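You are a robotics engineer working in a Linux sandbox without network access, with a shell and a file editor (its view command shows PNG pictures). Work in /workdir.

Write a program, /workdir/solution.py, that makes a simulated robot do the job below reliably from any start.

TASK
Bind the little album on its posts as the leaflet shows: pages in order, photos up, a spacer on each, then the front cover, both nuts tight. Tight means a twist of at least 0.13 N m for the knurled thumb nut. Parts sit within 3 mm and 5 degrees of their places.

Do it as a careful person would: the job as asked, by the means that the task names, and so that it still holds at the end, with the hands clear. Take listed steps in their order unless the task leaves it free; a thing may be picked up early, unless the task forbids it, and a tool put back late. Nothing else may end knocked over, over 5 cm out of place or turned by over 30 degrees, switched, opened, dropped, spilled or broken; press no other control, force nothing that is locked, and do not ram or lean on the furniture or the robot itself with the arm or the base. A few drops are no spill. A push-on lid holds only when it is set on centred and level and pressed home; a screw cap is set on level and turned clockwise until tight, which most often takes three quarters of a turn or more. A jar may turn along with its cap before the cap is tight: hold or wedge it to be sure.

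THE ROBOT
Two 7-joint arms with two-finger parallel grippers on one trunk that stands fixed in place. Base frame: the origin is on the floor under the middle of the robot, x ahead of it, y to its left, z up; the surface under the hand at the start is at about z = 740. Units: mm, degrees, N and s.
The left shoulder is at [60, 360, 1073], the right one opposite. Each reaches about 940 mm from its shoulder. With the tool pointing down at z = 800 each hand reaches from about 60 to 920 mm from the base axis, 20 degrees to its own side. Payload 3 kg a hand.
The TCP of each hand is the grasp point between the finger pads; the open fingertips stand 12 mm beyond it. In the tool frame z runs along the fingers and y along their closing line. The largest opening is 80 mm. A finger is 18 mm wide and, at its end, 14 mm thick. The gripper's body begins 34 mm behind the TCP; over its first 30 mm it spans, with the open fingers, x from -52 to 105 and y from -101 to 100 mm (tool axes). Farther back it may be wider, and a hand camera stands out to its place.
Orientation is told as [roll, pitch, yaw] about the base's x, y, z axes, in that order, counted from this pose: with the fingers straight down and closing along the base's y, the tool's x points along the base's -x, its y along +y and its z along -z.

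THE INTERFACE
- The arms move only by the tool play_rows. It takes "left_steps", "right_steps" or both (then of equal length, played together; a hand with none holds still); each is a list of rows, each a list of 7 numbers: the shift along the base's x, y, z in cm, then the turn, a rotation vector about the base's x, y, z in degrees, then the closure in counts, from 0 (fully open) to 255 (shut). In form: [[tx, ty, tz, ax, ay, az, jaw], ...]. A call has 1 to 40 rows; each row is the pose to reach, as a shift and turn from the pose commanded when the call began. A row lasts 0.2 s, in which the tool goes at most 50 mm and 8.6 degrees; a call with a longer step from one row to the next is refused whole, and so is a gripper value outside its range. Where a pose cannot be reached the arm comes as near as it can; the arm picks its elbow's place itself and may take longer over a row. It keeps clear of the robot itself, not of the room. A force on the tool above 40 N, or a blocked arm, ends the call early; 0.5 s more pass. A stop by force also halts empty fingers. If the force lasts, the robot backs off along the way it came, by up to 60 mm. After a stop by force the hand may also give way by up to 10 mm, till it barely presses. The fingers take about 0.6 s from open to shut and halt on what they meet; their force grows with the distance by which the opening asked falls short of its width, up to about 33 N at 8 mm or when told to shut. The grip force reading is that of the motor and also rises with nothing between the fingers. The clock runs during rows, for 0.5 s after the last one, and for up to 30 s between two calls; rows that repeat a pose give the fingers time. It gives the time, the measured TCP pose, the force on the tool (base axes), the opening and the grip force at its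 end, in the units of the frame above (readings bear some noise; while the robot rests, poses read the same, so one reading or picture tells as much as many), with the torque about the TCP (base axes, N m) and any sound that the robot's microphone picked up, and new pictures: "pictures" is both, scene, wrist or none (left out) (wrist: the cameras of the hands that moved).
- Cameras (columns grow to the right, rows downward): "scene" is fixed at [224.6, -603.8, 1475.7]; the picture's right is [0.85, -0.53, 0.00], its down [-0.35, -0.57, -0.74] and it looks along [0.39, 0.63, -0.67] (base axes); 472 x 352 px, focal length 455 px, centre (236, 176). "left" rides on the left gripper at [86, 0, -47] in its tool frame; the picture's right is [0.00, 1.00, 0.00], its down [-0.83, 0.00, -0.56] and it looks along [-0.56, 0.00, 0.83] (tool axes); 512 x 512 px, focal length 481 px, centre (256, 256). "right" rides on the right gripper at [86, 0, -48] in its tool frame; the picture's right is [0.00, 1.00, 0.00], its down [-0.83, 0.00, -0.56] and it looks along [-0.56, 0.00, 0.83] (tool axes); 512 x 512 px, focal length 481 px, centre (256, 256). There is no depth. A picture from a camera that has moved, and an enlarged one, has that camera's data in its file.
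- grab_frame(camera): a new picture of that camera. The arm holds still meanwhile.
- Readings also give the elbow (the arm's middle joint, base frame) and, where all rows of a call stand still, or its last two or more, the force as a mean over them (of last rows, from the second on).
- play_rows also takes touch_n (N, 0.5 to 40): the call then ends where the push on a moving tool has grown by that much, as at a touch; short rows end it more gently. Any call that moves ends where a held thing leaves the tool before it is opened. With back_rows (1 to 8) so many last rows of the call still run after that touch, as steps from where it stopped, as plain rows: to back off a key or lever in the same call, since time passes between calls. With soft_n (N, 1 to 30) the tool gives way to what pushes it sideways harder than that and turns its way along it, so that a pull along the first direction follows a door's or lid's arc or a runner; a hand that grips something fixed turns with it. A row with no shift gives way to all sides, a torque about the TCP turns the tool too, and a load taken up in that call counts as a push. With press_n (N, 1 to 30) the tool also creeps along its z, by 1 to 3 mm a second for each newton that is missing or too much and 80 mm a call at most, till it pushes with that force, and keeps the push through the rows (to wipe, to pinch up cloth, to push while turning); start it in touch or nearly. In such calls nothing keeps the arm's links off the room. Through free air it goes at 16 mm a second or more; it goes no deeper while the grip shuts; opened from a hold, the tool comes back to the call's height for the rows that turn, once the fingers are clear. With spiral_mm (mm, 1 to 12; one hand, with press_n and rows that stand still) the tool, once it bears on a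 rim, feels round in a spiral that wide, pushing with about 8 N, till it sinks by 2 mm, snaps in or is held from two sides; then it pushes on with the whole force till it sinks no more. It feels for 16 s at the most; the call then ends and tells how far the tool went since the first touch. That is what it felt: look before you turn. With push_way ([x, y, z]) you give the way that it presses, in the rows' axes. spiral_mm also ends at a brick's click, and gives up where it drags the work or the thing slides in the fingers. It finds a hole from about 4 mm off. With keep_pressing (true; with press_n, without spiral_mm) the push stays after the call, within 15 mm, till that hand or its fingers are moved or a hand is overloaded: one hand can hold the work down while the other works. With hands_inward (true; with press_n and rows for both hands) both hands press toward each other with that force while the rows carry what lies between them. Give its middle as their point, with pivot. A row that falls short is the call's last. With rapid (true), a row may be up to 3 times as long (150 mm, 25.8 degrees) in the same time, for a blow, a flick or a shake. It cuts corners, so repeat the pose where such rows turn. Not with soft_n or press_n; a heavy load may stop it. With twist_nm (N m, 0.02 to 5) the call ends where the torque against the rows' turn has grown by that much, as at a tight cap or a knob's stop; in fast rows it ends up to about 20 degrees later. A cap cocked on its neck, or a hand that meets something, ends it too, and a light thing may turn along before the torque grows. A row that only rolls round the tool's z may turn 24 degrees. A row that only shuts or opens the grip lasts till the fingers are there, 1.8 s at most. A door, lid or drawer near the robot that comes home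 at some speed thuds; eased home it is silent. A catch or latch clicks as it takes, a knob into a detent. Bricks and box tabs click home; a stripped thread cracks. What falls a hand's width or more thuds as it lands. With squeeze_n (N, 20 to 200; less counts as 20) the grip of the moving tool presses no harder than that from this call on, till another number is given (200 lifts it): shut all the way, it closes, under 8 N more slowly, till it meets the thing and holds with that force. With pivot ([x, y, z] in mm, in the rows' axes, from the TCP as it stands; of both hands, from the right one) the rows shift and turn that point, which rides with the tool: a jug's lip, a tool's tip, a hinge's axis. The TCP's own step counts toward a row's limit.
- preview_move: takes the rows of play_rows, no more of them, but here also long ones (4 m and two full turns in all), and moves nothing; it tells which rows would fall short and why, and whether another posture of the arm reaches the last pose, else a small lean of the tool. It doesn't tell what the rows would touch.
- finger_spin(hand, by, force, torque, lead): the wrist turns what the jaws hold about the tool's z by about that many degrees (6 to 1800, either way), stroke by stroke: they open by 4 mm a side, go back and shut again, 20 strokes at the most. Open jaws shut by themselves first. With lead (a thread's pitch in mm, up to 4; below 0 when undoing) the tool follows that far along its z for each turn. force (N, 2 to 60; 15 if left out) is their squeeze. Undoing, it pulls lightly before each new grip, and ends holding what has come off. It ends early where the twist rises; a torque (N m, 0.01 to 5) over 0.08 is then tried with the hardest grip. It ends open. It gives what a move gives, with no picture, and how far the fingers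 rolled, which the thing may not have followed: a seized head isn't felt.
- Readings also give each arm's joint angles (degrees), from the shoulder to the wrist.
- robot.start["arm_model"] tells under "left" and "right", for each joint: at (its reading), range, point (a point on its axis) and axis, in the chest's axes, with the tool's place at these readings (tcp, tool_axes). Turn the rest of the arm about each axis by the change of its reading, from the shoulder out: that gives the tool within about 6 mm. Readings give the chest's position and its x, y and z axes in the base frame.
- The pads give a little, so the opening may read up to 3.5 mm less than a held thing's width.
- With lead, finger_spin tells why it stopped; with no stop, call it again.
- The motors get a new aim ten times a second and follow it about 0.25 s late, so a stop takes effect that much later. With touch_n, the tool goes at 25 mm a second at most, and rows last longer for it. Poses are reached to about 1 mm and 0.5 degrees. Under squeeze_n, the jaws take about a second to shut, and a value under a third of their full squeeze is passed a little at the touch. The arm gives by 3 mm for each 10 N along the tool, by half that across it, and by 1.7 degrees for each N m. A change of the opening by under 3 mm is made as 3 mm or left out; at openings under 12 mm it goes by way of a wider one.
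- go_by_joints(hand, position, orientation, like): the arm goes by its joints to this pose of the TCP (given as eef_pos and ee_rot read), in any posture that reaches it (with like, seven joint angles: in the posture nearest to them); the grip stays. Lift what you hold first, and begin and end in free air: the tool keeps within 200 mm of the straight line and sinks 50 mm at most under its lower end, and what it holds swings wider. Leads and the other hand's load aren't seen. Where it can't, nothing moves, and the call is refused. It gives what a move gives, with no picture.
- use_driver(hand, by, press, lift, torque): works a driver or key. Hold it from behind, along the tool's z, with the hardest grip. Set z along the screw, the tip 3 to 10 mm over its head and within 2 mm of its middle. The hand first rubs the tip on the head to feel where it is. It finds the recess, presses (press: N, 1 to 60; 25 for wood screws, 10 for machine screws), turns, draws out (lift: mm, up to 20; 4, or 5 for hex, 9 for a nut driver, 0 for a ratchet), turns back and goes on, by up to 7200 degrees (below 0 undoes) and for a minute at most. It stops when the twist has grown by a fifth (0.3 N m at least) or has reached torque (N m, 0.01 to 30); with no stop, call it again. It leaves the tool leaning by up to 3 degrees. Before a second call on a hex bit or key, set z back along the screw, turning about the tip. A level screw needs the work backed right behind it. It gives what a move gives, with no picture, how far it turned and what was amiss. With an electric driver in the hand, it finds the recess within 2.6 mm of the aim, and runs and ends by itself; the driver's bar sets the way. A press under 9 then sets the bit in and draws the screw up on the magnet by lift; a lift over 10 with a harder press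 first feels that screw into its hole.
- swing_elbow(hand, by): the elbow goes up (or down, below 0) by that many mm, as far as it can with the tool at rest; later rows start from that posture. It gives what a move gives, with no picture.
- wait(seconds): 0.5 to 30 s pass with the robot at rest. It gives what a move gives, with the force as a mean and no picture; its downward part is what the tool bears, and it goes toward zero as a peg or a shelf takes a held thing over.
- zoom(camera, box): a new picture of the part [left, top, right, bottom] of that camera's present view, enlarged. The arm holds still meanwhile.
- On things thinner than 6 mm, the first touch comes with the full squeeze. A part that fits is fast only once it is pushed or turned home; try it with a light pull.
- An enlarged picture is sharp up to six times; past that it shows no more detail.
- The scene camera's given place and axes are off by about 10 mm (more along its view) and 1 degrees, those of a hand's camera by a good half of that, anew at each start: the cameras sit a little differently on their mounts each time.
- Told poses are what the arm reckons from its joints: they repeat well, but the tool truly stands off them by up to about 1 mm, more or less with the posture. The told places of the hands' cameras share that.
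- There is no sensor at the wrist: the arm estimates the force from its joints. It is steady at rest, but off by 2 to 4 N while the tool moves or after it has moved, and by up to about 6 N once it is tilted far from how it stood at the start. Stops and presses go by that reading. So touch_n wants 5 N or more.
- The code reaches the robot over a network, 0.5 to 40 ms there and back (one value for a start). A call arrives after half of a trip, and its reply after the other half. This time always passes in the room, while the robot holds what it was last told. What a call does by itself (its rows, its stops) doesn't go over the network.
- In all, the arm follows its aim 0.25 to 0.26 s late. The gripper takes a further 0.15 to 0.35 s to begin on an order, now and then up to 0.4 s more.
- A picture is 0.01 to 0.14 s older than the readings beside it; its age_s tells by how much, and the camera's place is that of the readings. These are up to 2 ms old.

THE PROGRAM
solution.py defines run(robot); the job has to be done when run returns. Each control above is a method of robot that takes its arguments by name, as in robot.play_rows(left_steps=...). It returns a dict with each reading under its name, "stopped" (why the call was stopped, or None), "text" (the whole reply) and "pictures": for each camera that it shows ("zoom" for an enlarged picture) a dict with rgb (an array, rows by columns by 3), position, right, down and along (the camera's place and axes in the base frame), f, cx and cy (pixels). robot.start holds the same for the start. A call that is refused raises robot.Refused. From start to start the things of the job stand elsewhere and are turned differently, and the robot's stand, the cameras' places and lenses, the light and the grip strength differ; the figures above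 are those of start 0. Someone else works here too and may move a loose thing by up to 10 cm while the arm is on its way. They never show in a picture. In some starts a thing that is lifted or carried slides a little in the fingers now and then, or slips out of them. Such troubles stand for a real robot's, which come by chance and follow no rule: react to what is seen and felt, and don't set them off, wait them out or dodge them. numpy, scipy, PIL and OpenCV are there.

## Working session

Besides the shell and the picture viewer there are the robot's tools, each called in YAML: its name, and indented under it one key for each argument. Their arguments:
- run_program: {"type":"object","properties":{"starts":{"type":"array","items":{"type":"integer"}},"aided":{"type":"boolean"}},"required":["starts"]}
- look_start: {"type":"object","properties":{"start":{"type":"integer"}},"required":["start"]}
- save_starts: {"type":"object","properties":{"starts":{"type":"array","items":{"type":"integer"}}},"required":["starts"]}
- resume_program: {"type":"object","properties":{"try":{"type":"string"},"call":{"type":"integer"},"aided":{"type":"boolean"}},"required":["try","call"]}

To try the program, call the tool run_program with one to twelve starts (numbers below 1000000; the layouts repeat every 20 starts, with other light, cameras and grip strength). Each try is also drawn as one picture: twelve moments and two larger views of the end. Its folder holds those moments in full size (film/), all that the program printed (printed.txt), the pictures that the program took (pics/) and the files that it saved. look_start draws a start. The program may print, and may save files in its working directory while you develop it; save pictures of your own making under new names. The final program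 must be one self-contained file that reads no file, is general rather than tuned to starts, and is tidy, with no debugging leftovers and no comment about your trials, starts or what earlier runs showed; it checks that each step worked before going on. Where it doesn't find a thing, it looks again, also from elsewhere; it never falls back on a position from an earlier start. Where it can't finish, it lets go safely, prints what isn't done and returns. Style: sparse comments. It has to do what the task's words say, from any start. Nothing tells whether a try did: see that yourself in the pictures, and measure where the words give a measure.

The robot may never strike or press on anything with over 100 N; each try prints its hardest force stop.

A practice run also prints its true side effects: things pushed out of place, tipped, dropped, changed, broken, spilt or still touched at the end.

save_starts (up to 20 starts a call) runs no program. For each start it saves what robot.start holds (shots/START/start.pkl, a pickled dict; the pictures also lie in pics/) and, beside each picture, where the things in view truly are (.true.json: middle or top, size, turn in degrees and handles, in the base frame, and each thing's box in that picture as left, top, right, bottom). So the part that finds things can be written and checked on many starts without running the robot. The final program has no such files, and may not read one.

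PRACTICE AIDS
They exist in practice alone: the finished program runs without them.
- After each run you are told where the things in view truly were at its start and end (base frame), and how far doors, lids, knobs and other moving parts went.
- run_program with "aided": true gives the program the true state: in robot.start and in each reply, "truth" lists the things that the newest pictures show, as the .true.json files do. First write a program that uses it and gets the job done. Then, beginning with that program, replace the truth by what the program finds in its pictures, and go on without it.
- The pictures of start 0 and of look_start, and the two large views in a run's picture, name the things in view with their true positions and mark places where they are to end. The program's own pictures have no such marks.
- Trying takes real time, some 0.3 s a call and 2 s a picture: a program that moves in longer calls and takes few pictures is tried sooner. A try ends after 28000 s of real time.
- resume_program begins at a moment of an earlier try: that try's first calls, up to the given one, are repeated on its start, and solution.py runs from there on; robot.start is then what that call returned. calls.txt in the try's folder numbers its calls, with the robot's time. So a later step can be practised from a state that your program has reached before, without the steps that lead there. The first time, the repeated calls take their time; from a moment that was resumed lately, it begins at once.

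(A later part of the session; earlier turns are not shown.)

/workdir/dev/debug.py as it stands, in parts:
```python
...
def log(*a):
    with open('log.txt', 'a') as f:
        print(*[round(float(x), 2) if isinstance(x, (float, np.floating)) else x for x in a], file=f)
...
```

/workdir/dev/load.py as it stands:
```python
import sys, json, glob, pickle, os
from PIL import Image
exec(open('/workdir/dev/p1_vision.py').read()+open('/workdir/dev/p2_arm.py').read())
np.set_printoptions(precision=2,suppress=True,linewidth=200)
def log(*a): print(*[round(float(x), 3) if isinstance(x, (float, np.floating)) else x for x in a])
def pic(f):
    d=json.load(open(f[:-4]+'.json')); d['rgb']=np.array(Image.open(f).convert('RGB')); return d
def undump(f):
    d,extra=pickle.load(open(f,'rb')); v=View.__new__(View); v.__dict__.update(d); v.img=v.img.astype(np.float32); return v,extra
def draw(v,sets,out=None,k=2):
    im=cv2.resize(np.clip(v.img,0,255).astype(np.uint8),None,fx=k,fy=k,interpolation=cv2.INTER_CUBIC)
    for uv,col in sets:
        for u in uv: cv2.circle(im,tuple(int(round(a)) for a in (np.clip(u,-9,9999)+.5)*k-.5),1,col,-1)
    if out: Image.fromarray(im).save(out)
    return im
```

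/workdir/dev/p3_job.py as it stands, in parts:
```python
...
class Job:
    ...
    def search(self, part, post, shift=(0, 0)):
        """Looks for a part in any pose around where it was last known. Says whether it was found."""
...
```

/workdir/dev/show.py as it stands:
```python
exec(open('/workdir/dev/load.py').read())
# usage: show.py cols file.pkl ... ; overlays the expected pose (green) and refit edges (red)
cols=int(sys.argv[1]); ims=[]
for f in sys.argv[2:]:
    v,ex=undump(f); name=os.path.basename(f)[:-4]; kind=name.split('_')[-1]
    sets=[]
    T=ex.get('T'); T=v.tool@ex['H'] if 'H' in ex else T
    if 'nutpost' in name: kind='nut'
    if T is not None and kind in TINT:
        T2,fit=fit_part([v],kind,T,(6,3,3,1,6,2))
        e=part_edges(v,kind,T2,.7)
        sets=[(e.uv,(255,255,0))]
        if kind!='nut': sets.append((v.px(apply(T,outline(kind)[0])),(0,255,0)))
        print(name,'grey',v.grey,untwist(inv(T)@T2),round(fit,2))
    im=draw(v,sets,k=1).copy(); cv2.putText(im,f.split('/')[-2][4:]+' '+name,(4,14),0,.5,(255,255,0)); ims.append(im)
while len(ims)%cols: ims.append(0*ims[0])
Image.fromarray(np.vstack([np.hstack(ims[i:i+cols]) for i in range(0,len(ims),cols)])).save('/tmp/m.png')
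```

run_program:
  starts: [1004,1005,1008,1013,1014,1016,1017,1019,2000,2003,2006,2011]
  aided: true

```text
start 1004: the program ran to its end; ended at 2531 s after 1117 calls; force stops 0; side effects: none; picture: runs/024_start1004/film.png
truly, at the start (base frame, mm): red album page middle [695.0, -380.0, 767.0], turned -90.0 degrees; spacer strip middle [755.0, 155.0, 766.0], turned 0.0 degrees; yellow album page middle [585.0, 40.0, 767.0], turned -90.0 degrees; spacer strip middle [755.0, 210.0, 766.0], turned 0.0 degrees; green album page middle [805.0, 40.0, 767.0], turned -90.0 degrees; spacer strip middle [755.0, -495.0, 766.0], turned 0.0 degrees; teal album page middle [585.0, -380.0, 767.0], turned -90.0 degrees; spacer strip middle [755.0, -550.0, 766.0], turned 0.0 degrees; pink album page middle [695.0, 40.0, 767.0], turned -90.0 degrees; spacer strip middle [565.0, -170.0, 766.0], turned -90.0 degrees; front cover middle [805.0, -380.0, 766.0], turned -90.0 degrees; knurled thumb nut middle [630.0, -135.0, 759.0], turned -90.0 degrees; knurled thumb nut middle [630.0, -205.0, 759.0], turned -90.0 degrees; grey project board middle [695.0, -170.0, 755.0], turned -90.0 degrees; back cover middle [735.0, -170.0, 792.0], turned -90.0 degrees; red twine middle [812.0, 312.0, 745.0]
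truly, at the end (base frame, mm): red album page middle [735.0, -169.0, 773.0], turned -90.0 degrees; yellow album page middle [734.0, -169.0, 780.0], turned -90.0 degrees; spacer strip middle [755.0, -168.0, 802.0], turned -91.0 degrees; green album page middle [735.0, -170.0, 787.0], turned -90.0 degrees; spacer strip middle [754.0, -169.0, 782.0], turned 90.0 degrees; teal album page middle [735.0, -169.0, 794.0], turned -90.0 degrees; spacer strip middle [755.0, -169.0, 788.0], turned 90.0 degrees; pink album page middle [735.0, -168.0, 801.0], turned -91.0 degrees; spacer strip middle [754.0, -169.0, 775.0], turned 90.0 degrees; front cover middle [770.0, -309.0, 761.0], turned -157.0 degrees; knurled thumb nut middle [630.0, -135.0, 759.0], turned -90.0 degrees; knurled thumb nut middle [630.0, -205.0, 759.0], turned -90.0 degrees
Trying again: the right arm stopped: dropped for practice.
Trying again: the right arm stopped: dropped for practice.
Trying again: the right arm stopped: dropped for practice.
Trying again: the right arm stopped: dropped for practice.
Trying again: the left arm stopped: dropped for practice.
Trying again: the right arm stopped: dropped for practice.
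Trying again: the right arm stopped: dropped for practice.
Trying again: the right arm stopped: dropped for practice.
Trying again: the right arm stopped: dropped for practice.
Trying again: the right arm stopped: dropped for practice.
Trying again: the right arm stopped: dropped for practice.
Trying again: the front cover is not where it was moved to.
Trying again: the front cover is not where it was moved to.
Trying again: the front cover is not where it was moved to.
Trying again: the front cover is not where it was moved to.
Trying again: the front cover is not where it was moved to.
Trying again: the front cover is not where it was moved to.
Trying again: the front cover is not where it was moved to.
Trying again: the front cover is not where it was.
Trying again: the front cover is not where it was.
Not done: the front cover could not be put on. Still to go on: front cover, nut, nut.

start 1005: the program ran to its end; ended at 4742 s after 1540 calls; force stops 0; side effects: none; picture: runs/024_start1005/film.png
truly, at the start (base frame, mm): red album page middle [695.0, -280.0, 767.0], turned -90.0 degrees; spacer strip middle [755.0, 255.0, 766.0], turned 0.0 degrees; yellow album page middle [585.0, 140.0, 767.0], turned -90.0 degrees; spacer strip middle [755.0, 310.0, 766.0], turned 0.0 degrees; green album page middle [805.0, 140.0, 767.0], turned -90.0 degrees; spacer strip middle [755.0, -395.0, 766.0], turned 0.0 degrees; teal album page middle [585.0, -280.0, 767.0], turned -90.0 degrees; spacer strip middle [755.0, -450.0, 766.0], turned 0.0 degrees; pink album page middle [695.0, 140.0, 767.0], turned -90.0 degrees; spacer strip middle [565.0, -70.0, 766.0], turned -90.0 degrees; front cover middle [805.0, -280.0, 766.0], turned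 -90.0 degrees; knurled thumb nut middle [630.0, -35.0, 759.0], turned -90.0 degrees; knurled thumb nut middle [627.0, -124.0, 759.0], turned 14.0 degrees; grey project board middle [695.0, -70.0, 755.0], turned -90.0 degrees; back cover middle [735.0, -70.0, 792.0], turned -90.0 degrees
truly, at the end (base frame, mm): red album page middle [734.0, -69.0, 773.0], turned -90.0 degrees; spacer strip middle [755.0, 256.0, 766.0], turned 0.0 degrees; yellow album page middle [734.0, -70.0, 780.0], turned -90.0 degrees; spacer strip middle [755.0, 311.0, 766.0], turned 0.0 degrees; green album page middle [805.0, 141.0, 767.0], turned -90.0 degrees; spacer strip middle [838.0, -147.0, 756.0], turned 12.0 degrees; teal album page middle [585.0, -280.0, 767.0], turned -90.0 degrees; spacer strip middle [755.0, -449.0, 766.0], turned 0.0 degrees; pink album page middle [695.0, 141.0, 767.0], turned -90.0 degrees; spacer strip middle [755.0, -69.0, 775.0], turned -90.0 degrees; front cover middle [805.0, -279.0, 766.0], turned -90.0 degrees; knurled thumb nut middle [630.0, -35.0, 759.0], turned -90.0 degrees; knurled thumb nut middle [627.0, -124.0, 759.0], turned 14.0 degrees
Trying again: the right arm stopped: dropped for practice.
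Trying again: the right arm stopped: dropped for practice.
Trying again: the right arm stopped: dropped for practice.
Trying again: the right arm stopped: dropped for practice.
Trying again: the spacer could not be picked up.
Trying again: the spacer could not be picked up.
Trying again: the spacer could not be picked up.
Trying again: the spacer could not be picked up.
Trying again: the spacer could not be picked up.
Trying again: the spacer could not be picked up.
Trying again: the spacer could not be picked up.
Trying again: the spacer could not be picked up.
Trying again: the spacer could not be picked up.
Not done: the spacer could not be put on. Still to go on: green page, teal page, pink page, front cover, spacer, spacer, spacer, spacer, nut, nut.

start 1008: the program ran to its end; ended at 5030 s after 1986 calls; force stops 1, the hardest at 40 N; side effects: none; picture: runs/024_start1008/film.png
truly, at the start (base frame, mm): red album page middle [695.0, -280.0, 767.0], turned -90.0 degrees; spacer strip middle [755.0, 255.0, 766.0], turned 0.0 degrees; yellow album page middle [585.0, 140.0, 767.0], turned -90.0 degrees; spacer strip middle [755.0, 310.0, 766.0], turned 0.0 degrees; green album page middle [805.0, 140.0, 767.0], turned -90.0 degrees; spacer strip middle [755.0, -395.0, 766.0], turned 0.0 degrees; teal album page middle [585.0, -280.0, 767.0], turned -90.0 degrees; spacer strip middle [755.0, -450.0, 766.0], turned 0.0 degrees; pink album page middle [695.0, 140.0, 767.0], turned -90.0 degrees; spacer strip middle [565.0, -70.0, 766.0], turned -90.0 degrees; front cover middle [805.0, -280.0, 766.0], turned -90.0 degrees; knurled thumb nut middle [617.0, -29.0, 759.0], turned -117.0 degrees; knurled thumb nut middle [630.0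, -105.0, 759.0], turned -90.0 degrees; grey project board middle [695.0, -70.0, 755.0], turned -90.0 degrees; back cover middle [735.0, -70.0, 792.0], turned -90.0 degrees
truly, at the end (base frame, mm): spacer strip middle [755.0, -70.0, 795.0], turned -90.0 degrees; yellow album page middle [735.0, -71.0, 780.0], turned -90.0 degrees; spacer strip middle [810.0, -16.0, 756.0], turned -59.0 degrees; teal album page middle [735.0, -70.0, 794.0], turned -90.0 degrees; pink album page middle [735.0, -69.0, 801.0], turned -90.0 degrees; front cover middle [805.0, -280.0, 766.0], turned -90.0 degrees; knurled thumb nut middle [617.0, -29.0, 759.0], turned -117.0 degrees; knurled thumb nut middle [627.0, -105.0, 759.0], turned -89.0 degrees
Trying again: the right arm stopped: dropped for practice.
Trying again: the red page is not in the fingers.
Trying again: the right arm stopped: dropped for practice.
Trying again: the right arm stopped: dropped for practice.
Trying again: the yellow page is not in the fingers.
Trying again: the right arm stopped: dropped for practice.
Trying again: the left arm stopped: dropped for practice.
Trying again: the right arm stopped: dropped for practice.
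Trying again: the right arm stopped: dropped for practice.
Trying again: the left arm stopped: dropped for practice.
Trying again: the right arm stopped: dropped for practice.
Trying again: the left arm stopped: dropped for practice.
Trying again: the spacer could not be picked up.
Trying again: the spacer could not be picked up.
Trying again: the spacer could not be picked up.
Trying again: the spacer could not be picked up.
Trying again: the spacer could not be picked up.
Trying again: the spacer could not be picked up.
Trying again: the spacer could not be picked up.
Trying again: the spacer could not be picked up.
Trying again: the spacer could not be picked up.
Not done: the spacer could not be put on. Still to go on: front cover, spacer, nut, nut.

start 1013: the program ran to its end; ended at 2266 s after 1321 calls; force stops 3, the hardest at 47 N; side effects: none; picture: runs/024_start1013/film.png
truly, at the start (base frame, mm): red album page middle [595.0, -230.0, 767.0], turned -90.0 degrees; spacer strip middle [655.0, 305.0, 766.0], turned 0.0 degrees; yellow album page middle [485.0, 190.0, 767.0], turned -90.0 degrees; spacer strip middle [655.0, 360.0, 766.0], turned 0.0 degrees; green album page middle [705.0, 190.0, 767.0], turned -90.0 degrees; spacer strip middle [655.0, -345.0, 766.0], turned 0.0 degrees; teal album page middle [485.0, -230.0, 767.0], turned -90.0 degrees; spacer strip middle [655.0, -400.0, 766.0], turned 0.0 degrees; pink album page middle [595.0, 190.0, 767.0], turned -90.0 degrees; spacer strip middle [465.0, -20.0, 766.0], turned -90.0 degrees; front cover middle [705.0, -230.0, 766.0], turned -90.0 degrees; knurled thumb nut middle [530.0, 15.0, 759.0], turned -90.0 degrees; knurled thumb nut middle [527.0, -38.0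, 759.0], turned -170.0 degrees; back cover middle [635.0, -20.0, 792.0], turned -90.0 degrees; grey project board middle [595.0, -20.0, 755.0], turned -90.0 degrees
truly, at the end (base frame, mm): yellow album page middle [575.0, 4.0, 778.0], turned -106.0 degrees; green album page middle [575.0, 4.0, 785.0], turned -106.0 degrees; teal album page middle [575.0, 2.0, 792.0], turned -107.0 degrees; pink album page middle [574.0, 2.0, 798.0], turned -106.0 degrees; front cover middle [574.0, 1.0, 804.0], turned -107.0 degrees; knurled thumb nut middle [607.0, 41.0, 824.0], turned -161.0 degrees; knurled thumb nut middle [579.0, -54.0, 810.0], turned -172.0 degrees; red twine middle [712.0, 462.0, 745.0]
Trying again: the right arm stopped: dropped for practice.
Trying again: the right arm stopped: dropped for practice.
Trying again: the left arm stopped: dropped for practice.
Trying again: the right arm stopped: dropped for practice.
Trying again: the spacer is not where it was moved to.
Trying again: the spacer is not where it was moved to.
Trying again: the spacer is not where it was moved to.
Trying again: the spacer is not where it was moved to.
Trying again: the left arm stopped: dropped for practice.
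Trying again: the green page is not where it was.
Trying again: the right arm stopped: dropped for practice.
Trying again: the right arm stopped: dropped for practice.
Trying again: the left arm stopped: dropped for practice.
Trying again: the left arm stopped: dropped for practice.
Trying again: the left arm stopped: dropped for practice.
Trying again: the right arm stopped: dropped for practice.
Trying again: the left arm stopped: dropped for practice.
Trying again: the right arm stopped: dropped for practice.
Trying again: the nut is not where it was.
Trying again: the nut does not go on its post.
Trying again: the nut does not go on its post.
Trying again: the nut does not go on its post.
Trying again: the nut does not go on its post.
Trying again: the nut does not go on its post.
Trying again: the posts are not in sight.
Trying again: the nut is not where it was.
Trying again: the nut does not go on its post.
Not done: the nut could not be put on. Still to go on: nut.

start 1014: the program ran to its end; ended at 2558 s after 1041 calls; force stops 1, the hardest at 44 N; side effects: none; picture: runs/024_start1014/film.png
truly, at the start (base frame, mm): red album page middle [695.0, -180.0, 767.0], turned -90.0 degrees; spacer strip middle [755.0, 355.0, 766.0], turned 0.0 degrees; yellow album page middle [585.0, 240.0, 767.0], turned -90.0 degrees; spacer strip middle [755.0, 410.0, 766.0], turned 0.0 degrees; green album page middle [805.0, 240.0, 767.0], turned -90.0 degrees; spacer strip middle [755.0, -295.0, 766.0], turned 0.0 degrees; teal album page middle [585.0, -180.0, 767.0], turned -90.0 degrees; spacer strip middle [755.0, -350.0, 766.0], turned 0.0 degrees; pink album page middle [695.0, 240.0, 767.0], turned -90.0 degrees; spacer strip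 middle [565.0, 30.0, 766.0], turned -90.0 degrees; front cover middle [805.0, -180.0, 766.0], turned -90.0 degrees; knurled thumb nut middle [630.0, 65.0, 759.0], turned -90.0 degrees; knurled thumb nut middle [644.0, -6.0, 759.0], turned 46.0 degrees; back cover middle [735.0, 30.0, 792.0], turned -90.0 degrees; grey project board middle [695.0, 30.0, 755.0], turned -90.0 degrees
truly, at the end (base frame, mm): red album page middle [735.0, 30.0, 773.0], turned -90.0 degrees; yellow album page middle [736.0, 30.0, 780.0], turned -90.0 degrees; green album page middle [735.0, 30.0, 787.0], turned -90.0 degrees; spacer strip middle [819.0, -13.0, 756.0], turned 50.0 degrees; teal album page middle [735.0, 30.0, 794.0], turned -90.0 degrees; spacer strip middle [755.0, -350.0, 766.0], turned 0.0 degrees; pink album page middle [679.0, 239.0, 767.0], turned -95.0 degrees; front cover middle [804.0, -180.0, 766.0], turned -90.0 degrees; knurled thumb nut middle [630.0, 65.0, 759.0], turned -89.0 degrees; knurled thumb nut middle [644.0, -6.0, 759.0], turned 46.0 degrees
Trying again: the right arm stopped: dropped for practice.
Trying again: the left arm stopped: dropped for practice.
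Trying again: the left arm stopped: dropped for practice.
Trying again: the left arm stopped: dropped for practice.
Trying again: the left arm stopped: dropped for practice.
Trying again: the left arm stopped: stopped in row 2 (left hand): the held thing left the tool; the commanded pose is now the measured one.
Trying again: the left arm stopped: dropped for practice.
Trying again: the right arm stopped: dropped for practice.
Trying again: the right arm stopped: dropped for practice.
Trying again: the spacer could not be picked up.
Trying again: the spacer could not be picked up.
Trying again: the spacer is out of reach.
Trying again: the spacer is out of reach.
Trying again: the spacer is out of reach.
Trying again: the spacer is out of reach.
Trying again: the spacer is out of reach.
Trying again: the spacer is out of reach.
Trying again: the spacer is out of reach.
Not done: the spacer could not be put on. Still to go on: pink page, front cover, spacer, spacer, nut, nut.

start 1016: the program ran to its end; ended at 5106 s after 1940 calls; force stops 0; side effects: none; picture: runs/024_start1016/film.png
truly, at the start (base frame, mm): red album page middle [545.0, -280.0, 767.0], turned -90.0 degrees; spacer strip middle [605.0, 255.0, 766.0], turned 0.0 degrees; yellow album page middle [435.0, 140.0, 767.0], turned -90.0 degrees; spacer strip middle [605.0, 310.0, 766.0], turned 0.0 degrees; green album page middle [655.0, 140.0, 767.0], turned -90.0 degrees; spacer strip middle [605.0, -395.0, 766.0], turned 0.0 degrees; teal album page middle [435.0, -280.0, 767.0], turned -90.0 degrees; spacer strip middle [605.0, -450.0, 766.0], turned 0.0 degrees; pink album page middle [545.0, 140.0, 767.0], turned -90.0 degrees; spacer strip middle [415.0,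 -70.0, 766.0], turned -90.0 degrees; front cover middle [655.0, -280.0, 766.0], turned -90.0 degrees; knurled thumb nut middle [461.0, -20.0, 759.0], turned 21.0 degrees; knurled thumb nut middle [480.0, -105.0, 759.0], turned -90.0 degrees; back cover middle [585.0, -70.0, 792.0], turned -90.0 degrees; grey project board middle [545.0, -70.0, 755.0], turned -90.0 degrees; red twine middle [662.0, 412.0, 745.0]
truly, at the end (base frame, mm): red album page middle [586.0, -72.0, 773.0], turned -90.0 degrees; spacer strip middle [605.0, 255.0, 766.0], turned 0.0 degrees; yellow album page middle [586.0, -71.0, 780.0], turned -90.0 degrees; spacer strip middle [605.0, 310.0, 766.0], turned 0.0 degrees; green album page middle [586.0, -71.0, 787.0], turned -90.0 degrees; teal album page middle [525.0, -167.0, 766.0], turned -92.0 degrees; spacer strip middle [605.0, -71.0, 789.0], turned 90.0 degrees; pink album page middle [554.0, 140.0, 767.0], turned -84.0 degrees; spacer strip middle [606.0, -71.0, 775.0], turned -90.0 degrees; front cover middle [655.0, -280.0, 766.0], turned -89.0 degrees; knurled thumb nut middle [461.0, -20.0, 759.0], turned 21.0 degrees; knurled thumb nut middle [470.0, -106.0, 759.0], turned -98.0 degrees; red twine middle [662.0, 412.0, 745.0]
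Trying again: the right arm stopped: dropped for practice.
Trying again: the right arm stopped: stopped in row 16 (right hand): the held thing left the tool; the commanded pose is now the measured one.
Trying again: the right arm stopped: dropped for practice.
Trying again: the left arm stopped: dropped for practice.
Trying again: the right arm stopped: dropped for practice.
Trying again: the left arm stopped: dropped for practice.
Trying again: the green page is not in the fingers.
Trying again: the right arm stopped: dropped for practice.
Trying again: the spacer slid in the fingers.
Trying again: the right arm stopped: dropped for practice.
Trying again: the teal page could not be picked up.
Trying again: the teal page could not be picked up.
Trying again: the teal page could not be picked up.
Trying again: the teal page could not be picked up.
Trying again: the teal page could not be picked up.
Trying again: the teal page could not be picked up.
Trying again: the teal page could not be picked up.
Trying again: the teal page could not be picked up.
Trying again: the teal page could not be picked up.
Not done: the teal page could not be put on. Still to go on: teal page, pink page, front cover, spacer, spacer, nut, nut.

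start 1017: the program ran to its end; ended at 2206 s after 1026 calls; force stops 1, the hardest at 40 N; side effects: none; picture: runs/024_start1017/film.png
truly, at the start (base frame, mm): red album page middle [645.0, -230.0, 767.0], turned -90.0 degrees; spacer strip middle [705.0, 305.0, 766.0], turned 0.0 degrees; yellow album page middle [535.0, 190.0, 767.0], turned -90.0 degrees; spacer strip middle [705.0, 360.0, 766.0], turned 0.0 degrees; green album page middle [755.0, 190.0, 767.0], turned -90.0 degrees; spacer strip middle [705.0, -345.0, 766.0], turned 0.0 degrees; teal album page middle [535.0, -230.0, 767.0], turned -90.0 degrees; spacer strip middle [705.0, -400.0, 766.0], turned 0.0 degrees; pink album page middle [645.0, 190.0, 767.0], turned -90.0 degrees; spacer strip middle [515.0, -20.0, 766.0], turned -90.0 degrees; front cover middle [755.0, -230.0, 766.0], turned -90.0 degrees; knurled thumb nut middle [580.0, 15.0, 759.0], turned -90.0 degrees; knurled thumb nut middle [580.0, -55.0, 759.0], turned -90.0 degrees; grey project board middle [645.0, -20.0, 755.0], turned -90.0 degrees; back cover middle [685.0, -20.0, 792.0], turned -90.0 degrees
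truly, at the end (base frame, mm): red album page middle [685.0, -20.0, 773.0], turned -90.0 degrees; spacer strip middle [706.0, -19.0, 795.0], turned -90.0 degrees; yellow album page middle [685.0, -20.0, 780.0], turned -90.0 degrees; spacer strip middle [705.0, -20.0, 802.0], turned -90.0 degrees; green album page middle [686.0, -20.0, 787.0], turned -90.0 degrees; spacer strip middle [706.0, -20.0, 782.0], turned 90.0 degrees; teal album page middle [685.0, -20.0, 794.0], turned -90.0 degrees; spacer strip middle [705.0, -19.0, 788.0], turned 90.0 degrees; pink album page middle [685.0, -20.0, 800.0], turned -90.0 degrees; spacer strip middle [705.0, -20.0, 775.0], turned -90.0 degrees; front cover middle [685.0, -20.0, 806.0], turned -90.0 degrees; knurled thumb nut middle [705.0, 30.0, 819.0], turned -147.0 degrees; knurled thumb nut middle [705.0, -70.0, 819.0], turned -26.0 degrees
Trying again: the right arm stopped: dropped for practice.
Trying again: the right arm stopped: dropped for practice.
Trying again: the left arm stopped: dropped for practice.
Trying again: the right arm stopped: dropped for practice.
Trying again: the left arm stopped: dropped for practice.
Trying again: the green page is not in the fingers.
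Trying again: the left arm stopped: stopped in row 6 (left hand): the held thing left the tool; the commanded pose is now the measured one.
Trying again: the right arm stopped: dropped for practice.
Trying again: the right arm stopped: dropped for practice.
Trying again: the left arm stopped: dropped for practice.
Trying again: the left arm stopped: dropped for practice.
Trying again: the left arm stopped: dropped for practice.
Trying again: the spacer could not be picked up.
Trying again: the spacer could not be picked up.
Trying again: the right arm stopped: dropped for practice.
Trying again: the left arm stopped: dropped for practice.
Trying again: the right arm stopped: dropped for practice.
The album is bound; the nuts hold against 1.00 and 1.00 N m.

start 1019: the program ran to its end; ended at 5066 s after 2070 calls; force stops 2, the hardest at 40 N; side effects: none; picture: runs/024_start1019/film.png
truly, at the start (base frame, mm): red album page middle [545.0, -180.0, 767.0], turned -90.0 degrees; spacer strip middle [605.0, 355.0, 766.0], turned 0.0 degrees; yellow album page middle [435.0, 240.0, 767.0], turned -90.0 degrees; spacer strip middle [605.0, 410.0, 766.0], turned 0.0 degrees; green album page middle [655.0, 240.0, 767.0], turned -90.0 degrees; spacer strip middle [605.0, -295.0, 766.0], turned 0.0 degrees; teal album page middle [435.0, -180.0, 767.0], turned -90.0 degrees; spacer strip middle [605.0, -350.0, 766.0], turned 0.0 degrees; pink album page middle [545.0, 240.0, 767.0], turned -90.0 degrees; spacer strip middle [415.0, 30.0, 766.0], turned -90.0 degrees; front cover middle [655.0, -180.0, 766.0], turned -90.0 degrees; knurled thumb nut middle [480.0, 65.0, 759.0], turned -90.0 degrees; knurled thumb nut middle [480.0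, -5.0, 759.0], turned -90.0 degrees; back cover middle [585.0, 30.0, 792.0], turned -90.0 degrees; grey project board middle [545.0, 30.0, 755.0], turned -90.0 degrees; album leaflet middle [858.0, 1.0, 873.0], turned -100.0 degrees
truly, at the end (base frame, mm): front cover middle [585.0, 31.0, 806.0], turned -90.0 degrees; knurled thumb nut middle [605.0, -20.0, 819.0], turned -144.0 degrees; red twine middle [662.0, 512.0, 745.0]; yellow t-shirt middle [590.0, -736.0, 768.0], its own corners (two of the hem, then the upper outer ends) [[527.0, -718.0, 742.0], [556.0, -805.0, 742.0], [586.0, -832.0, 741.0], [546.0, -653.0, 741.0]], the middle of its top edge [690.0, -757.0, 742.0], 20% lying open
Trying again: the right arm stopped: dropped for practice.
Trying again: the left arm stopped: dropped for practice.
Trying again: the left arm stopped: dropped for practice.
Trying again: the yellow page is not in the fingers.
Trying again: the yellow page is not in the fingers.
Trying again: the left arm stopped: dropped for practice.
Trying again: the left arm stopped: dropped for practice.
Trying again: the left arm stopped: dropped for practice.
Trying again: the right arm stopped: dropped for practice.
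Trying again: the teal page could not be picked up.
Trying again: the teal page could not be picked up.
Trying again: the teal page could not be picked up.
Trying again: the teal page could not be picked up.
Trying again: the teal page could not be picked up.
Trying again: the teal page could not be picked up.
Trying again: the teal page could not be picked up.
Trying again: the right arm stopped: dropped for practice.
Trying again: the spacer is not seen flat on the stack.
Trying again: the left arm stopped: dropped for practice.
Trying again: the right arm stopped: dropped for practice.
Trying again: the right arm stopped: dropped for practice.
Trying again: the front cover is not in the fingers.
Trying again: the nut is not where it was.
Trying again: the left arm stopped: dropped for practice.
Trying again: the right arm stopped: dropped for practice.
Trying again: the fingers met something beside the nut.
The album is bound; the nuts hold against 1.00 and 1.00 N m.

start 2000: the program ran to its end; ended at 1906 s after 786 calls; force stops 0; side effects: none; picture: runs/024_start2000/film.png
truly, at the start (base frame, mm): red album page middle [645.0, -180.0, 767.0], turned -90.0 degrees; spacer strip middle [705.0, 355.0, 766.0], turned 0.0 degrees; yellow album page middle [535.0, 240.0, 767.0], turned -90.0 degrees; spacer strip middle [705.0, 410.0, 766.0], turned 0.0 degrees; green album page middle [755.0, 240.0, 767.0], turned -90.0 degrees; spacer strip middle [705.0, -295.0, 766.0], turned 0.0 degrees; teal album page middle [535.0, -180.0, 767.0], turned -90.0 degrees; spacer strip middle [705.0, -350.0, 766.0], turned 0.0 degrees; pink album page middle [645.0, 240.0, 767.0], turned -90.0 degrees; spacer strip middle [515.0, 30.0,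 766.0], turned -90.0 degrees; front cover middle [755.0, -180.0, 766.0], turned -90.0 degrees; knurled thumb nut middle [574.0, 81.0, 759.0], turned -144.0 degrees; knurled thumb nut middle [580.0, -5.0, 759.0], turned -90.0 degrees; back cover middle [685.0, 30.0, 792.0], turned -90.0 degrees; grey project board middle [645.0, 30.0, 755.0], turned -90.0 degrees
truly, at the end (base frame, mm): red album page middle [685.0, 30.0, 773.0], turned -90.0 degrees; yellow album page middle [684.0, 30.0, 780.0], turned -90.0 degrees; green album page middle [684.0, 31.0, 787.0], turned -90.0 degrees; teal album page middle [685.0, 31.0, 794.0], turned -90.0 degrees; spacer strip middle [705.0, 31.0, 802.0], turned 89.0 degrees; pink album page middle [684.0, 32.0, 801.0], turned -91.0 degrees; front cover middle [536.0, 238.0, 766.0], turned 86.0 degrees; knurled thumb nut middle [574.0, 81.0, 759.0], turned -144.0 degrees; knurled thumb nut middle [580.0, -5.0, 759.0], turned -90.0 degrees
Trying again: the right arm stopped: stopped in row 7 (right hand): the held thing left the tool; the commanded pose is now the measured one.
Trying again: the right arm stopped: dropped for practice.
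Trying again: the right arm stopped: dropped for practice.
Trying again: the front cover is not where it was moved to.
Trying again: the front cover is not where it was moved to.
Trying again: the front cover is not where it was moved to.
Trying again: the front cover is not where it was moved to.
Trying again: the front cover is not where it was moved to.
Trying again: the front cover is not where it was moved to.
Trying again: the right arm stopped: stopped in row 2 (right hand): the held thing left the tool; the commanded pose is now the measured one.
Trying again: the left arm stopped: out of reach.
Not done: the front cover could not be put on. Still to go on: front cover, nut, nut.

start 2003: the program ran to its end; ended at 1074 s after 613 calls; force stops 2, the hardest at 40 N; side effects: none; picture: runs/024_start2003/film.png
truly, at the start (base frame, mm): red album page middle [545.0, -280.0, 767.0], turned -90.0 degrees; spacer strip middle [605.0, 255.0, 766.0], turned 0.0 degrees; yellow album page middle [435.0, 140.0, 767.0], turned -90.0 degrees; spacer strip middle [605.0, 310.0, 766.0], turned 0.0 degrees; green album page middle [655.0, 140.0, 767.0], turned -90.0 degrees; spacer strip middle [605.0, -395.0, 766.0], turned 0.0 degrees; teal album page middle [435.0, -280.0, 767.0], turned -90.0 degrees; spacer strip middle [605.0, -450.0, 766.0], turned 0.0 degrees; pink album page middle [545.0, 140.0, 767.0], turned -90.0 degrees; spacer strip middle [415.0, -70.0, 766.0], turned -90.0 degrees; front cover middle [655.0, -280.0, 766.0], turned -90.0 degrees; knurled thumb nut middle [469.0, -25.0, 759.0], turned -79.0 degrees; knurled thumb nut middle [480.0, -105.0, 759.0], turned -90.0 degrees; back cover middle [585.0, -70.0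, 792.0], turned -90.0 degrees; grey project board middle [545.0, -70.0, 755.0], turned -90.0 degrees; album leaflet middle [844.0, -101.0, 873.0], turned -87.0 degrees
truly, at the end (base frame, mm): red album page middle [586.0, -70.0, 773.0], turned -90.0 degrees; yellow album page middle [585.0, -70.0, 780.0], turned -90.0 degrees; spacer strip middle [605.0, -69.0, 802.0], turned -90.0 degrees; green album page middle [585.0, -70.0, 787.0], turned -90.0 degrees; spacer strip middle [606.0, -69.0, 782.0], turned 90.0 degrees; teal album page middle [586.0, -70.0, 794.0], turned -90.0 degrees; spacer strip middle [606.0, -70.0, 788.0], turned 90.0 degrees; pink album page middle [584.0, -70.0, 800.0], turned -90.0 degrees; spacer strip middle [605.0, -69.0, 775.0], turned -90.0 degrees; front cover middle [585.0, -69.0, 806.0], turned 90.0 degrees; knurled thumb nut middle [538.0, -14.0, 759.0], turned -118.0 degrees; knurled thumb nut middle [480.0, -105.0, 759.0], turned -90.0 degrees; red twine middle [662.0, 412.0, 745.0]
Trying again: the right arm stopped: dropped for practice.
Trying again: the right arm stopped: dropped for practice.
Trying again: the front cover is not where it was moved to.
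Trying again: the right arm stopped: dropped for practice.
Trying again: the nut is not where it was.
Trying again: the nut is not where it was.
Trying again: the fingers met something beside the nut.
Trying again: the fingers met something beside the nut.
Trying again: the fingers met something beside the nut.
Trying again: the nut is not where it was.
Trying again: the fingers met something beside the nut.
Trying again: the fingers met something beside the nut.
Trying again: the fingers met something beside the nut.
Not done: the nut could not be put on. Still to go on: nut, nut.

start 2006: the program ran to its end; ended at 2025 s after 983 calls; force stops 0; side effects: none; picture: runs/024_start2006/film.png
truly, at the start (base frame, mm): red album page middle [745.0, -230.0, 767.0], turned -90.0 degrees; spacer strip middle [805.0, 305.0, 766.0], turned 0.0 degrees; yellow album page middle [635.0, 190.0, 767.0], turned -90.0 degrees; spacer strip middle [805.0, 360.0, 766.0], turned 0.0 degrees; green album page middle [855.0, 190.0, 767.0], turned -90.0 degrees; spacer strip middle [805.0, -345.0, 766.0], turned 0.0 degrees; teal album page middle [635.0, -230.0, 767.0], turned -90.0 degrees; spacer strip middle [805.0, -400.0, 766.0], turned 0.0 degrees; pink album page middle [745.0, 190.0, 767.0], turned -90.0 degrees; spacer strip middle [615.0, -20.0, 766.0], turned -90.0 degrees; front cover middle [855.0, -230.0, 766.0], turned -90.0 degrees; knurled thumb nut middle [680.0, 15.0, 759.0], turned -90.0 degrees; knurled thumb nut middle [680.0, -55.0, 759.0], turned -90.0 degrees; grey project board middle [745.0, -20.0, 755.0], turned -90.0 degrees; back cover middle [785.0, -20.0, 792.0], turned -90.0 degrees
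truly, at the end (base frame, mm): red album page middle [785.0, -19.0, 773.0], turned -90.0 degrees; yellow album page middle [785.0, -19.0, 780.0], turned -90.0 degrees; green album page middle [785.0, -19.0, 787.0], turned -89.0 degrees; teal album page middle [785.0, -20.0, 794.0], turned -90.0 degrees; pink album page middle [785.0, -19.0, 800.0], turned -90.0 degrees; front cover middle [785.0, -19.0, 806.0], turned -89.0 degrees; knurled thumb nut middle [805.0, 31.0, 819.0], turned -111.0 degrees; knurled thumb nut middle [805.0, -69.0, 819.0], turned -23.0 degrees
Trying again: the right arm stopped: dropped for practice.
Trying again: the right arm stopped: dropped for practice.
Trying again: the front cover is not where it was.
Trying again: the front cover is not seen flat on the stack.
Trying again: the front cover slid in the fingers.
Trying again: the nut is not where it was.
Trying again: the left arm stopped: dropped for practice.
Trying again: the left arm stopped: dropped for practice.
Trying again: the left arm stopped: dropped for practice.
Trying again: the left arm stopped: stopped in row 1 (left hand): the held thing left the tool; the commanded pose is now the measured one.
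Trying again: the right arm stopped: dropped for practice.
Trying again: the nut could not be picked up.
Trying again: the right arm stopped: dropped for practice.
Trying again: the right arm stopped: dropped for practice.
The album is bound; the nuts hold against 1.00 and 1.00 N m.

start 2011: the program ran to its end; ended at 1470 s after 713 calls; force stops 0; side effects: none; picture: runs/024_start2011/film.png
truly, at the start (base frame, mm): red album page middle [695.0, -230.0, 767.0], turned -90.0 degrees; spacer strip middle [755.0, 305.0, 766.0], turned 0.0 degrees; yellow album page middle [585.0, 190.0, 767.0], turned -90.0 degrees; spacer strip middle [755.0, 360.0, 766.0], turned 0.0 degrees; green album page middle [805.0, 190.0, 767.0], turned -90.0 degrees; spacer strip middle [755.0, -345.0, 766.0], turned 0.0 degrees; teal album page middle [585.0, -230.0, 767.0], turned -90.0 degrees; spacer strip middle [755.0, -400.0, 766.0], turned 0.0 degrees; pink album page middle [695.0, 190.0, 767.0], turned -90.0 degrees; spacer strip middle [565.0, -20.0, 766.0], turned -90.0 degrees; front cover middle [805.0, -230.0, 766.0], turned -90.0 degrees; knurled thumb nut middle [614.0, 22.0, 759.0], turned -89.0 degrees; knurled thumb nut middle [630.0, -55.0, 759.0], turned -90.0 degrees; back cover middle [735.0, -20.0, 792.0], turned -90.0 degrees; grey project board middle [695.0, -20.0, 755.0], turned -90.0 degrees; red twine middle [812.0, 462.0, 745.0]
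truly, at the end (base frame, mm): red album page middle [736.0, -20.0, 773.0], turned -90.0 degrees; yellow album page middle [736.0, -19.0, 780.0], turned -90.0 degrees; green album page middle [735.0, -19.0, 787.0], turned -90.0 degrees; teal album page middle [735.0, -19.0, 794.0], turned -90.0 degrees; pink album page middle [735.0, -19.0, 800.0], turned -90.0 degrees; front cover middle [736.0, -19.0, 806.0], turned -90.0 degrees; knurled thumb nut middle [699.0, 17.0, 762.0], turned -96.0 degrees; knurled thumb nut middle [630.0, -55.0, 759.0], turned -90.0 degrees
Trying again: the spacer slid in the fingers.
Trying again: the right arm stopped: dropped for practice.
Trying again: the right arm stopped: dropped for practice.
Trying again: the left arm stopped: dropped for practice.
Trying again: the nut is out of reach.
Trying again: the nut is out of reach.
Trying again: the nut is out of reach.
Trying again: the nut is out of reach.
Trying again: the nut is out of reach.
Trying again: the nut is out of reach.
Trying again: the nut is out of reach.
Trying again: the nut is out of reach.
Trying again: the nut is out of reach.
Not done: the nut could not be put on. Still to go on: nut, nut.
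```

```bash
cd /workdir; cat > dev/lg.py <<'E'
import sys,re
# lg.py run from_drop_index nlines [pattern]
L=open('/workdir/runs/%s/log.txt'%sys.argv[1]).read().split('\n')
drops=[i for i,l in enumerate(L) if 'DROP' in l]
k=sys.argv[2]
i0=drops[int(k)] if not k.startswith('v') else next(i for i,l in enumerate(L) if '[%s]'%k[1:] in l)
skip=sys.argv[4] if len(sys.argv)>4 else r'^  at |dropped for practice|   truth|home|enter|  down|state_'
out=[re.sub(r' +',' ',re.sub(r'(\d\.\d)\d',r'\1',l)).replace('[ ','[')[:135] for l in L[i0:] if not re.search(skip,l)]
print('\n'.join(out[:int(sys.argv[3])]))
E
python3 dev/lg.py 024_start1004 -1 16; echo; python3 dev/lg.py 024_start1005 -1 30; echo; python3 dev/lg.py 024_start1016 -1 24
```

```text
DROP cover 11 22 [763.0 -251.8 835.7]
[189][190][191] found cover [769.2 -261.7 794.1] -95.4 29.6 1.1
 true front cover [770.0, -263.0, 795.0] -96.0 32
cover None 25 t 1202.7
shove cover right 451.8 501 [723.0 -235.9 821.7] [777.7 -241.1 821.7] 15.0
 shoved [778.5 -240.7 821.7] None
[192][193][194] true front cover [780.0, -257.0, 779.0] -94.0 56
TROUBLE the front cover is not where it was moved to
[196][197][198] true front cover [780.0, -257.0, 779.0] -94.0 56
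[199][200][201]parts [('nut', 630, -135, 754), ('nut', 630, -206, 754), ('cover', 808, -265, 794)]
[202][203][204] true front cover [780.0, -257.0, 779.0] -94.0 56
[205][206][207] true front cover [780.0, -257.0, 779.0] -94.0 56
[208][209][210] true front cover [780.0, -257.0, 779.0] -94.0 56
[211][212][213] true front cover [780.0, -257.0, 779.0] -94.0 56
cover None 25 t 1383.0
shove cover right 65.2 372 [815.5 -181.8 818.6 ] [814.1 -196.7 818.6 ] 0.0

DROP spacer 20 29 [755.9 -132.7 834.6]
[66][67][68] found spacer [789.4 -162.6 754.9] 58.6 2.0 1.8
 true spacer strip [788.0, -163.0, 756.0] 59.0 0
spacer None 25 t 443.8
shove spacer right 20.3 56 [742.6 -239.5 767.3] [758.2 -213.8 767.3] 0.0
 shoved [757.8 -213.3 766.8] None
[69][70][71] found spacer [801.9 -142.2 754.6] 58.6 2.6 1.8
 true spacer strip [801.0, -143.0, 756.0] 59.0 0
spacer None 25 t 478.0
shove spacer right 13.9 26 [811.2 -184.7 770.6] [794.1 -174.3 770.3] 30.0
 shoved [795. -175.0 770.4] None
[72][73][74] found spacer [796.1 -138.3 754.8] 51.7 1.4 1.7
 true spacer strip [795.0, -139.0, 756.0] 52.0 0
spacer None 25 t 517.6
shove spacer right 20.0 37 [740.4 -209.0 767.3] [749.7 -197.2 767.3] 0.0
 shoved [749.5 -196.6 767.2] None
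[75][76][77] found spacer [801.5 -131.7 755.0] 51.7 2.3 1.7
 true spacer strip [801.0, -132.0, 756.0] 52.0 0
spacer None 25 t 549.0
shove spacer right -46.4 21 [742.9 -206.4 770.3] [755.2 -190.7 770.3] 30.0
 shoved [754.7 -189.7 769.6] None
[78][79][80] found spacer [809.8 -121.3 754.8 ] -128.4 2.5 1.6
 true spacer strip [809.0, -122.0, 756.0] 52.0 0
spacer None 25 t 584.8
shove spacer right -16.3 14 [795.3 -187.9 770.3] [783.5 -178.5 770.3] 30.0
 shoved [785.0 -181.9 771.6] None
[81][82][83] found spacer [820.4 -131.5 754.7] -143.8 2.3 1.4
 true spacer strip [819.0, -132.0, 756.0] 36.0 0
spacer None 25 t 625.6
shove spacer right -82.3 11 [743.7 -187.6 770.3] [755.9 -178.8 770.3] 30.0

DROP teal 14 24 [541.5 -130.4 819.7]
[151][152][153] found teal [533.3 -142.1 770.1] -89.9 34.7 1.4
 true teal album page [531.0, -143.0, 773.0] -90.0 35
teal None 25 t 1049.9
shove teal right 384.7 395 [538.8 -47.1 781.4] [538.9 -157.1 781.3] 15.0
 shoved [538.5 -79.1 782.3] stopped in row 10 (right hand): the force on the tool changed by as much as was 
[154][155][156] found teal [529.6 -166.1 763.5 ] -90.7 19.0 1.7
 true teal album page [528.0, -167.0, 767.0] -91.0 20
teal None 25 t 1093.1
shove teal left 405.8 442 [530.8 -71.1 767.1] [529.4 -176.1 767.1] 0.0
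 shoved [530.1 -78.7 766.7] stopped in row 4 (left hand): the force on the tool changed by as much as was as
[157][158][159] found teal [529.5 -166.2 763.0] -90.6 19.0 1.7
 true teal album page [528.0, -167.0, 767.0] -91.0 19
teal None 25 t 1133.5
shove teal right 393.9 421 [530.6 -71.2 767.1] [529.4 -176.2 767.1] 0.0
 shoved [530.0 -79.2 767.2] stopped in row 5 (right hand): the force on the tool changed by as much as was a
[160][161][162] found teal [529.4 -166.1 762.3] -90.4 17.2 1.7
 true teal album page [528.0, -167.0, 766.0] -90.0 18
teal None 25 t 1161.5
shove teal left 399.9 430 [530.2 -71.1 767.1] [529.3 -171.1 767.1] 0.0
 shoved [530.4 -79.4 767.4] stopped in row 5 (left hand): the force on the tool changed by as much as was as
[163][164][165] found teal [529.2 -166.2 762.5] -90.4 17.7 1.7
 true teal album page [528.0, -167.0, 766.0] -90.0 18
teal None 25 t 1200.5
```

```bash
cd /workdir; R=runs/024_start; python3 dev/show.py 4 $(ls ${R}1004/v192* ${R}1004/v193* ${R}1005/v066* ${R}1016/v157*) $(ls ${R}1008/v*round* | tail -3 | head -1) $(ls ${R}1014/v*round* | tail -3 | head -1)  $(ls ${R}2003/v*round* | tail -3 | head -1) $(ls ${R}2011/v*round* | tail -3 | head -1); for s in 1008 1014; do python3 dev/lg.py 024_start$s -1 12; echo; done;  python3 dev/lg.py 024_start2003 0 75 '^  at |dropped for|   truth|home|enter|  down|state_|shoved'
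```

```text
DROP spacer 24 32 [752.8 -3.2 837.6]
[189][190][191] found spacer [803.0 10.3 755.1] 116.1 0.1 1.7
 true spacer strip [803.0, 11.0, 756.0] -63.0 180
spacer None 25 t 1242.5
shove spacer left -1.7 70 [755.6 93.4 770.0] [764.4 75.4 770.6] 13.4
 shoved [763.9 75.3 771.2] None
[192][193][194] found spacer [803.8 10.4 754.2] 116.0 5.7 1.5
 true spacer strip [803.0, 11.0, 756.0] -63.0 180
spacer None 25 t 1274.0
shove spacer left 7.8 66 [816.9 51.9 769.8] [798.9 43.1 769.8] 30.0
 shoved [798.6 42.6 770.8] None
[195][196][197] found spacer [795.6 5.7 754.1] -58.4 0.2 1.7

DROP spacer 20 29 [754.9 -33.8 833.6]
[160][161][162] found spacer [786.5 -57.5 761.7] 72.4 54.4 1.7
 true spacer strip [785.0, -56.0, 762.0] 72.0 53
spacer None 25 t 1115.2
shove spacer right 173.4 49 [792.5 -125.4 781.8] [754.4 -113.3 766.9] 0.0
 shoved [754.9 -113.2 770.2] None
[163][164][165] found spacer [781.0 -56.4 754.7] 67.3 2.3 1.7
 true spacer strip [781.0, -56.0, 756.0] 67.0 180
spacer None 25 t 1144.7
shove spacer right 4.1 31 [731.5 -133.2 766.9] [745.0 -100.9 766.9] 0.0
 shoved [743.5 -100.5 766.5] None
[166][167][168] found spacer [793. -30.5 754.8] 66.7 1.4 1.7

DROP cover 3 22 [645.3 -248.9 791. ]
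[83][84][85] found cover [648.7 -262.1 765.0] -89.5 0.4 1.8
 true front cover [649.0, -262.0, 766.0] -90.0 0
cover right 0.9 [0. 0. 4.] [0. 0. -1.] t 510.7
[86] loc cover [649.3 -261.7 765.1] -89.6 0.6 1.0
[87] loc cover [648.9 -261.1 765.3] -89.7 1.1 0.8
[88] held [0.1 -0.1 0.3 0.7 0.0 -0.0] 0.8 56.8
DROP cover 13 20 [596.6 -102. 835.3]
[90][91][92] found cover [575.7 -120.1 810.0] -76.6 17.9 1.7
 true front cover [575.0, -120.0, 811.0] -77.0 18
cover None 25 t 558.0
shove cover right 1305.4 1929 [623.3 -110.0 831.3] [516.3 -135.4 831.3] 30.0
[93][94][95] true front cover [571.0, -121.0, 806.0] -77.0 1
TROUBLE the front cover is not where it was moved to
[97][98][99] found cover underside [571.9 -120. 804.0] -76.7 0.4 1.4
 true front cover [571.0, -121.0, 806.0] -77.0 1
[100][101][102]parts [('cover underside', 572, -120, 804), ('nut', 468, -26, 754), ('nut', 478, -104, 754)]
cover underside right 1.5 [45. 0. 4.] [0. 0. -1.] t 661.5
[103] loc cover underside [571.5 -120.7 805.1] -76.8 0.5 0.9
[104] loc cover underside [571.8 -121.1 805.6] -76.8 0.6 1.0
[105] held [0.0 0.3 -0.1 0.4 0.3 -0.0] 1.0 57.1
[106] held [-0.0 0. 0. -0.1 0.1 0.0] 1.0 57.1
 handover 57.4 [-2. 4.5 1.5] [1.3 -2.1 -1.7] [0.3 0.1 0.9 -0.3 -0.2 0.1 ] : 57.1
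right_grip_force: 26.3
right_joint angles: [-105.1, -21.6, 126.1, 139.6, 118.7, 93.4, -58.2]
right_elbow: [166.9, -221.0, 1348.9]
left joints allow a turn about the tool's z of: [140.0, -180.0]
chest position: [-0.1, 0.0, 1073.0]
chest axes: [[1.0, 0.0, 0.0], [0.0, 1.0, 0.0], [0.0, 0.0, 1.0]]
[107] held [1.6 -0.2 2.2 -0.6 -0.2 0.1] 0.9 57.4
cover left 2.8 [0.2 0. 3.9] [-0.1 0. -0.9] t 710.9
[108] loc cover [434.9 140.0 764.6 ] 90.0 0.6 0.9
[109] loc cover [435.0 140.0 764.8] 89.9 0.3 0.9
[110] held [0.0 0.4 -0.0 0.1 -0.0 0.0] 0.9 57.1
[111] held [-0.0 -0.1 -0.1 0.3 0.2 0.0] 0.9 57.1
[112] held [0. 0.0 0.0 -0.1 0.0 -0.0] 0.9 56.8
[113] seat [-0.4 0.1 0.2 0.7 0.0 0.2] 0.9
nut right 0.6 [0. 0. 14.] [0. 0. -1.] t 747.4
[114] loc nut [470.2 -24.0 753.7] 0.0 0.0 0.9
[115] loc nut [471.4 -23.6 753.8] 0.0 0.0 0.7
[116] held [-0.4 0.2 1.3 -0.5 -0.6 -0. ] 1.0 17.1
DROP nut 8 16 [561.7 -20.2 833.7]
[118][119][120] found nut [538.7 -21.1 754.6] 0.0 0.0 1.7
 true knurled thumb nut [539.0, -21.0, 759.0] -126.0 180
nut None 25 t 782.5
shove nut right 45.1 158 [534.6 -51.1 774.9] [534.6 -36.1 774.9] 0.0
[121][122][123] found nut [538.3 -14.0 754.1 ] 0.0 0.0 1.8
 true knurled thumb nut [538.0, -14.0, 759.0] -118.0 180
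nut right 3.5 [-2.8 0. 15.5] [0.2 0. -0.9] t 809.0
[124] loc nut [539.1 -13.9 754.1] -0.0 0.0 0.8
[125] loc nut [541.6 -13.7 754.2 ] 0.0 0.0 0.4
TROUBLE the nut is not where it was
[127][128][129] found nut [538.0 -14.0 754.1] 0.0 0.0 1.7
 true knurled thumb nut [538.0, -14.0, 759.0] -118.0 180
nut right 3.5 [-2.8 0. 15.5] [0.2 0. -0.9] t 832.9
[130] loc nut [539.3 -14.0 754.1] -0.0 0.0 0.9
[131] loc nut [541.3 -13.4 754.2] 0.0 0.0 0.4
TROUBLE the nut is not where it was
[133][134][135] found nut [538.2 -14.0 753.9] 0.0 0.0 1.7
 true knurled thumb nut [538.0, -14.0, 759.0] -118.0 180
[136][137][138]parts [('nut', 538, -14, 754), ('nut', 478, -104, 754)]
nut right 3.5 [-2.8 0. 15.5] [0.2 0. -0.9] t 876.3
[139] loc nut [539.2 -13.8 753.9] -0.0 0.0 0.9
[140] loc nut [541.1 -13.8 754.0] 0.0 0.0 0.6
TROUBLE the fingers met something beside the nut
[142][143][144] found nut [538.1 -13.9 754.3] 0.0 0.0 1.7
 true knurled thumb nut [538.0, -14.0, 759.0] -118.0 180
nut right 3.5 [-2.8 0. 15.5] [0.2 0. -0.9] t 897.8
[145] loc nut [538.9 -13.9 754.3] -0.0 0.0 0.9
[146] loc nut [540.6 -13.9 754.4] 0.0 0.0 0.6
TROUBLE the fingers met something beside the nut
[148][149][150] found nut [538.1 -13.9 754.4] 0.0 0.0 1.7
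 true knurled thumb nut [538.0, -14.0, 759.0] -118.0 180
nut right 3.5 [-2.8 0. 15.5] [0.2 0. -0.9] t 923.8
[151] loc nut [538.9 -14.0 754.4] 0.0 0.0 0.9
```

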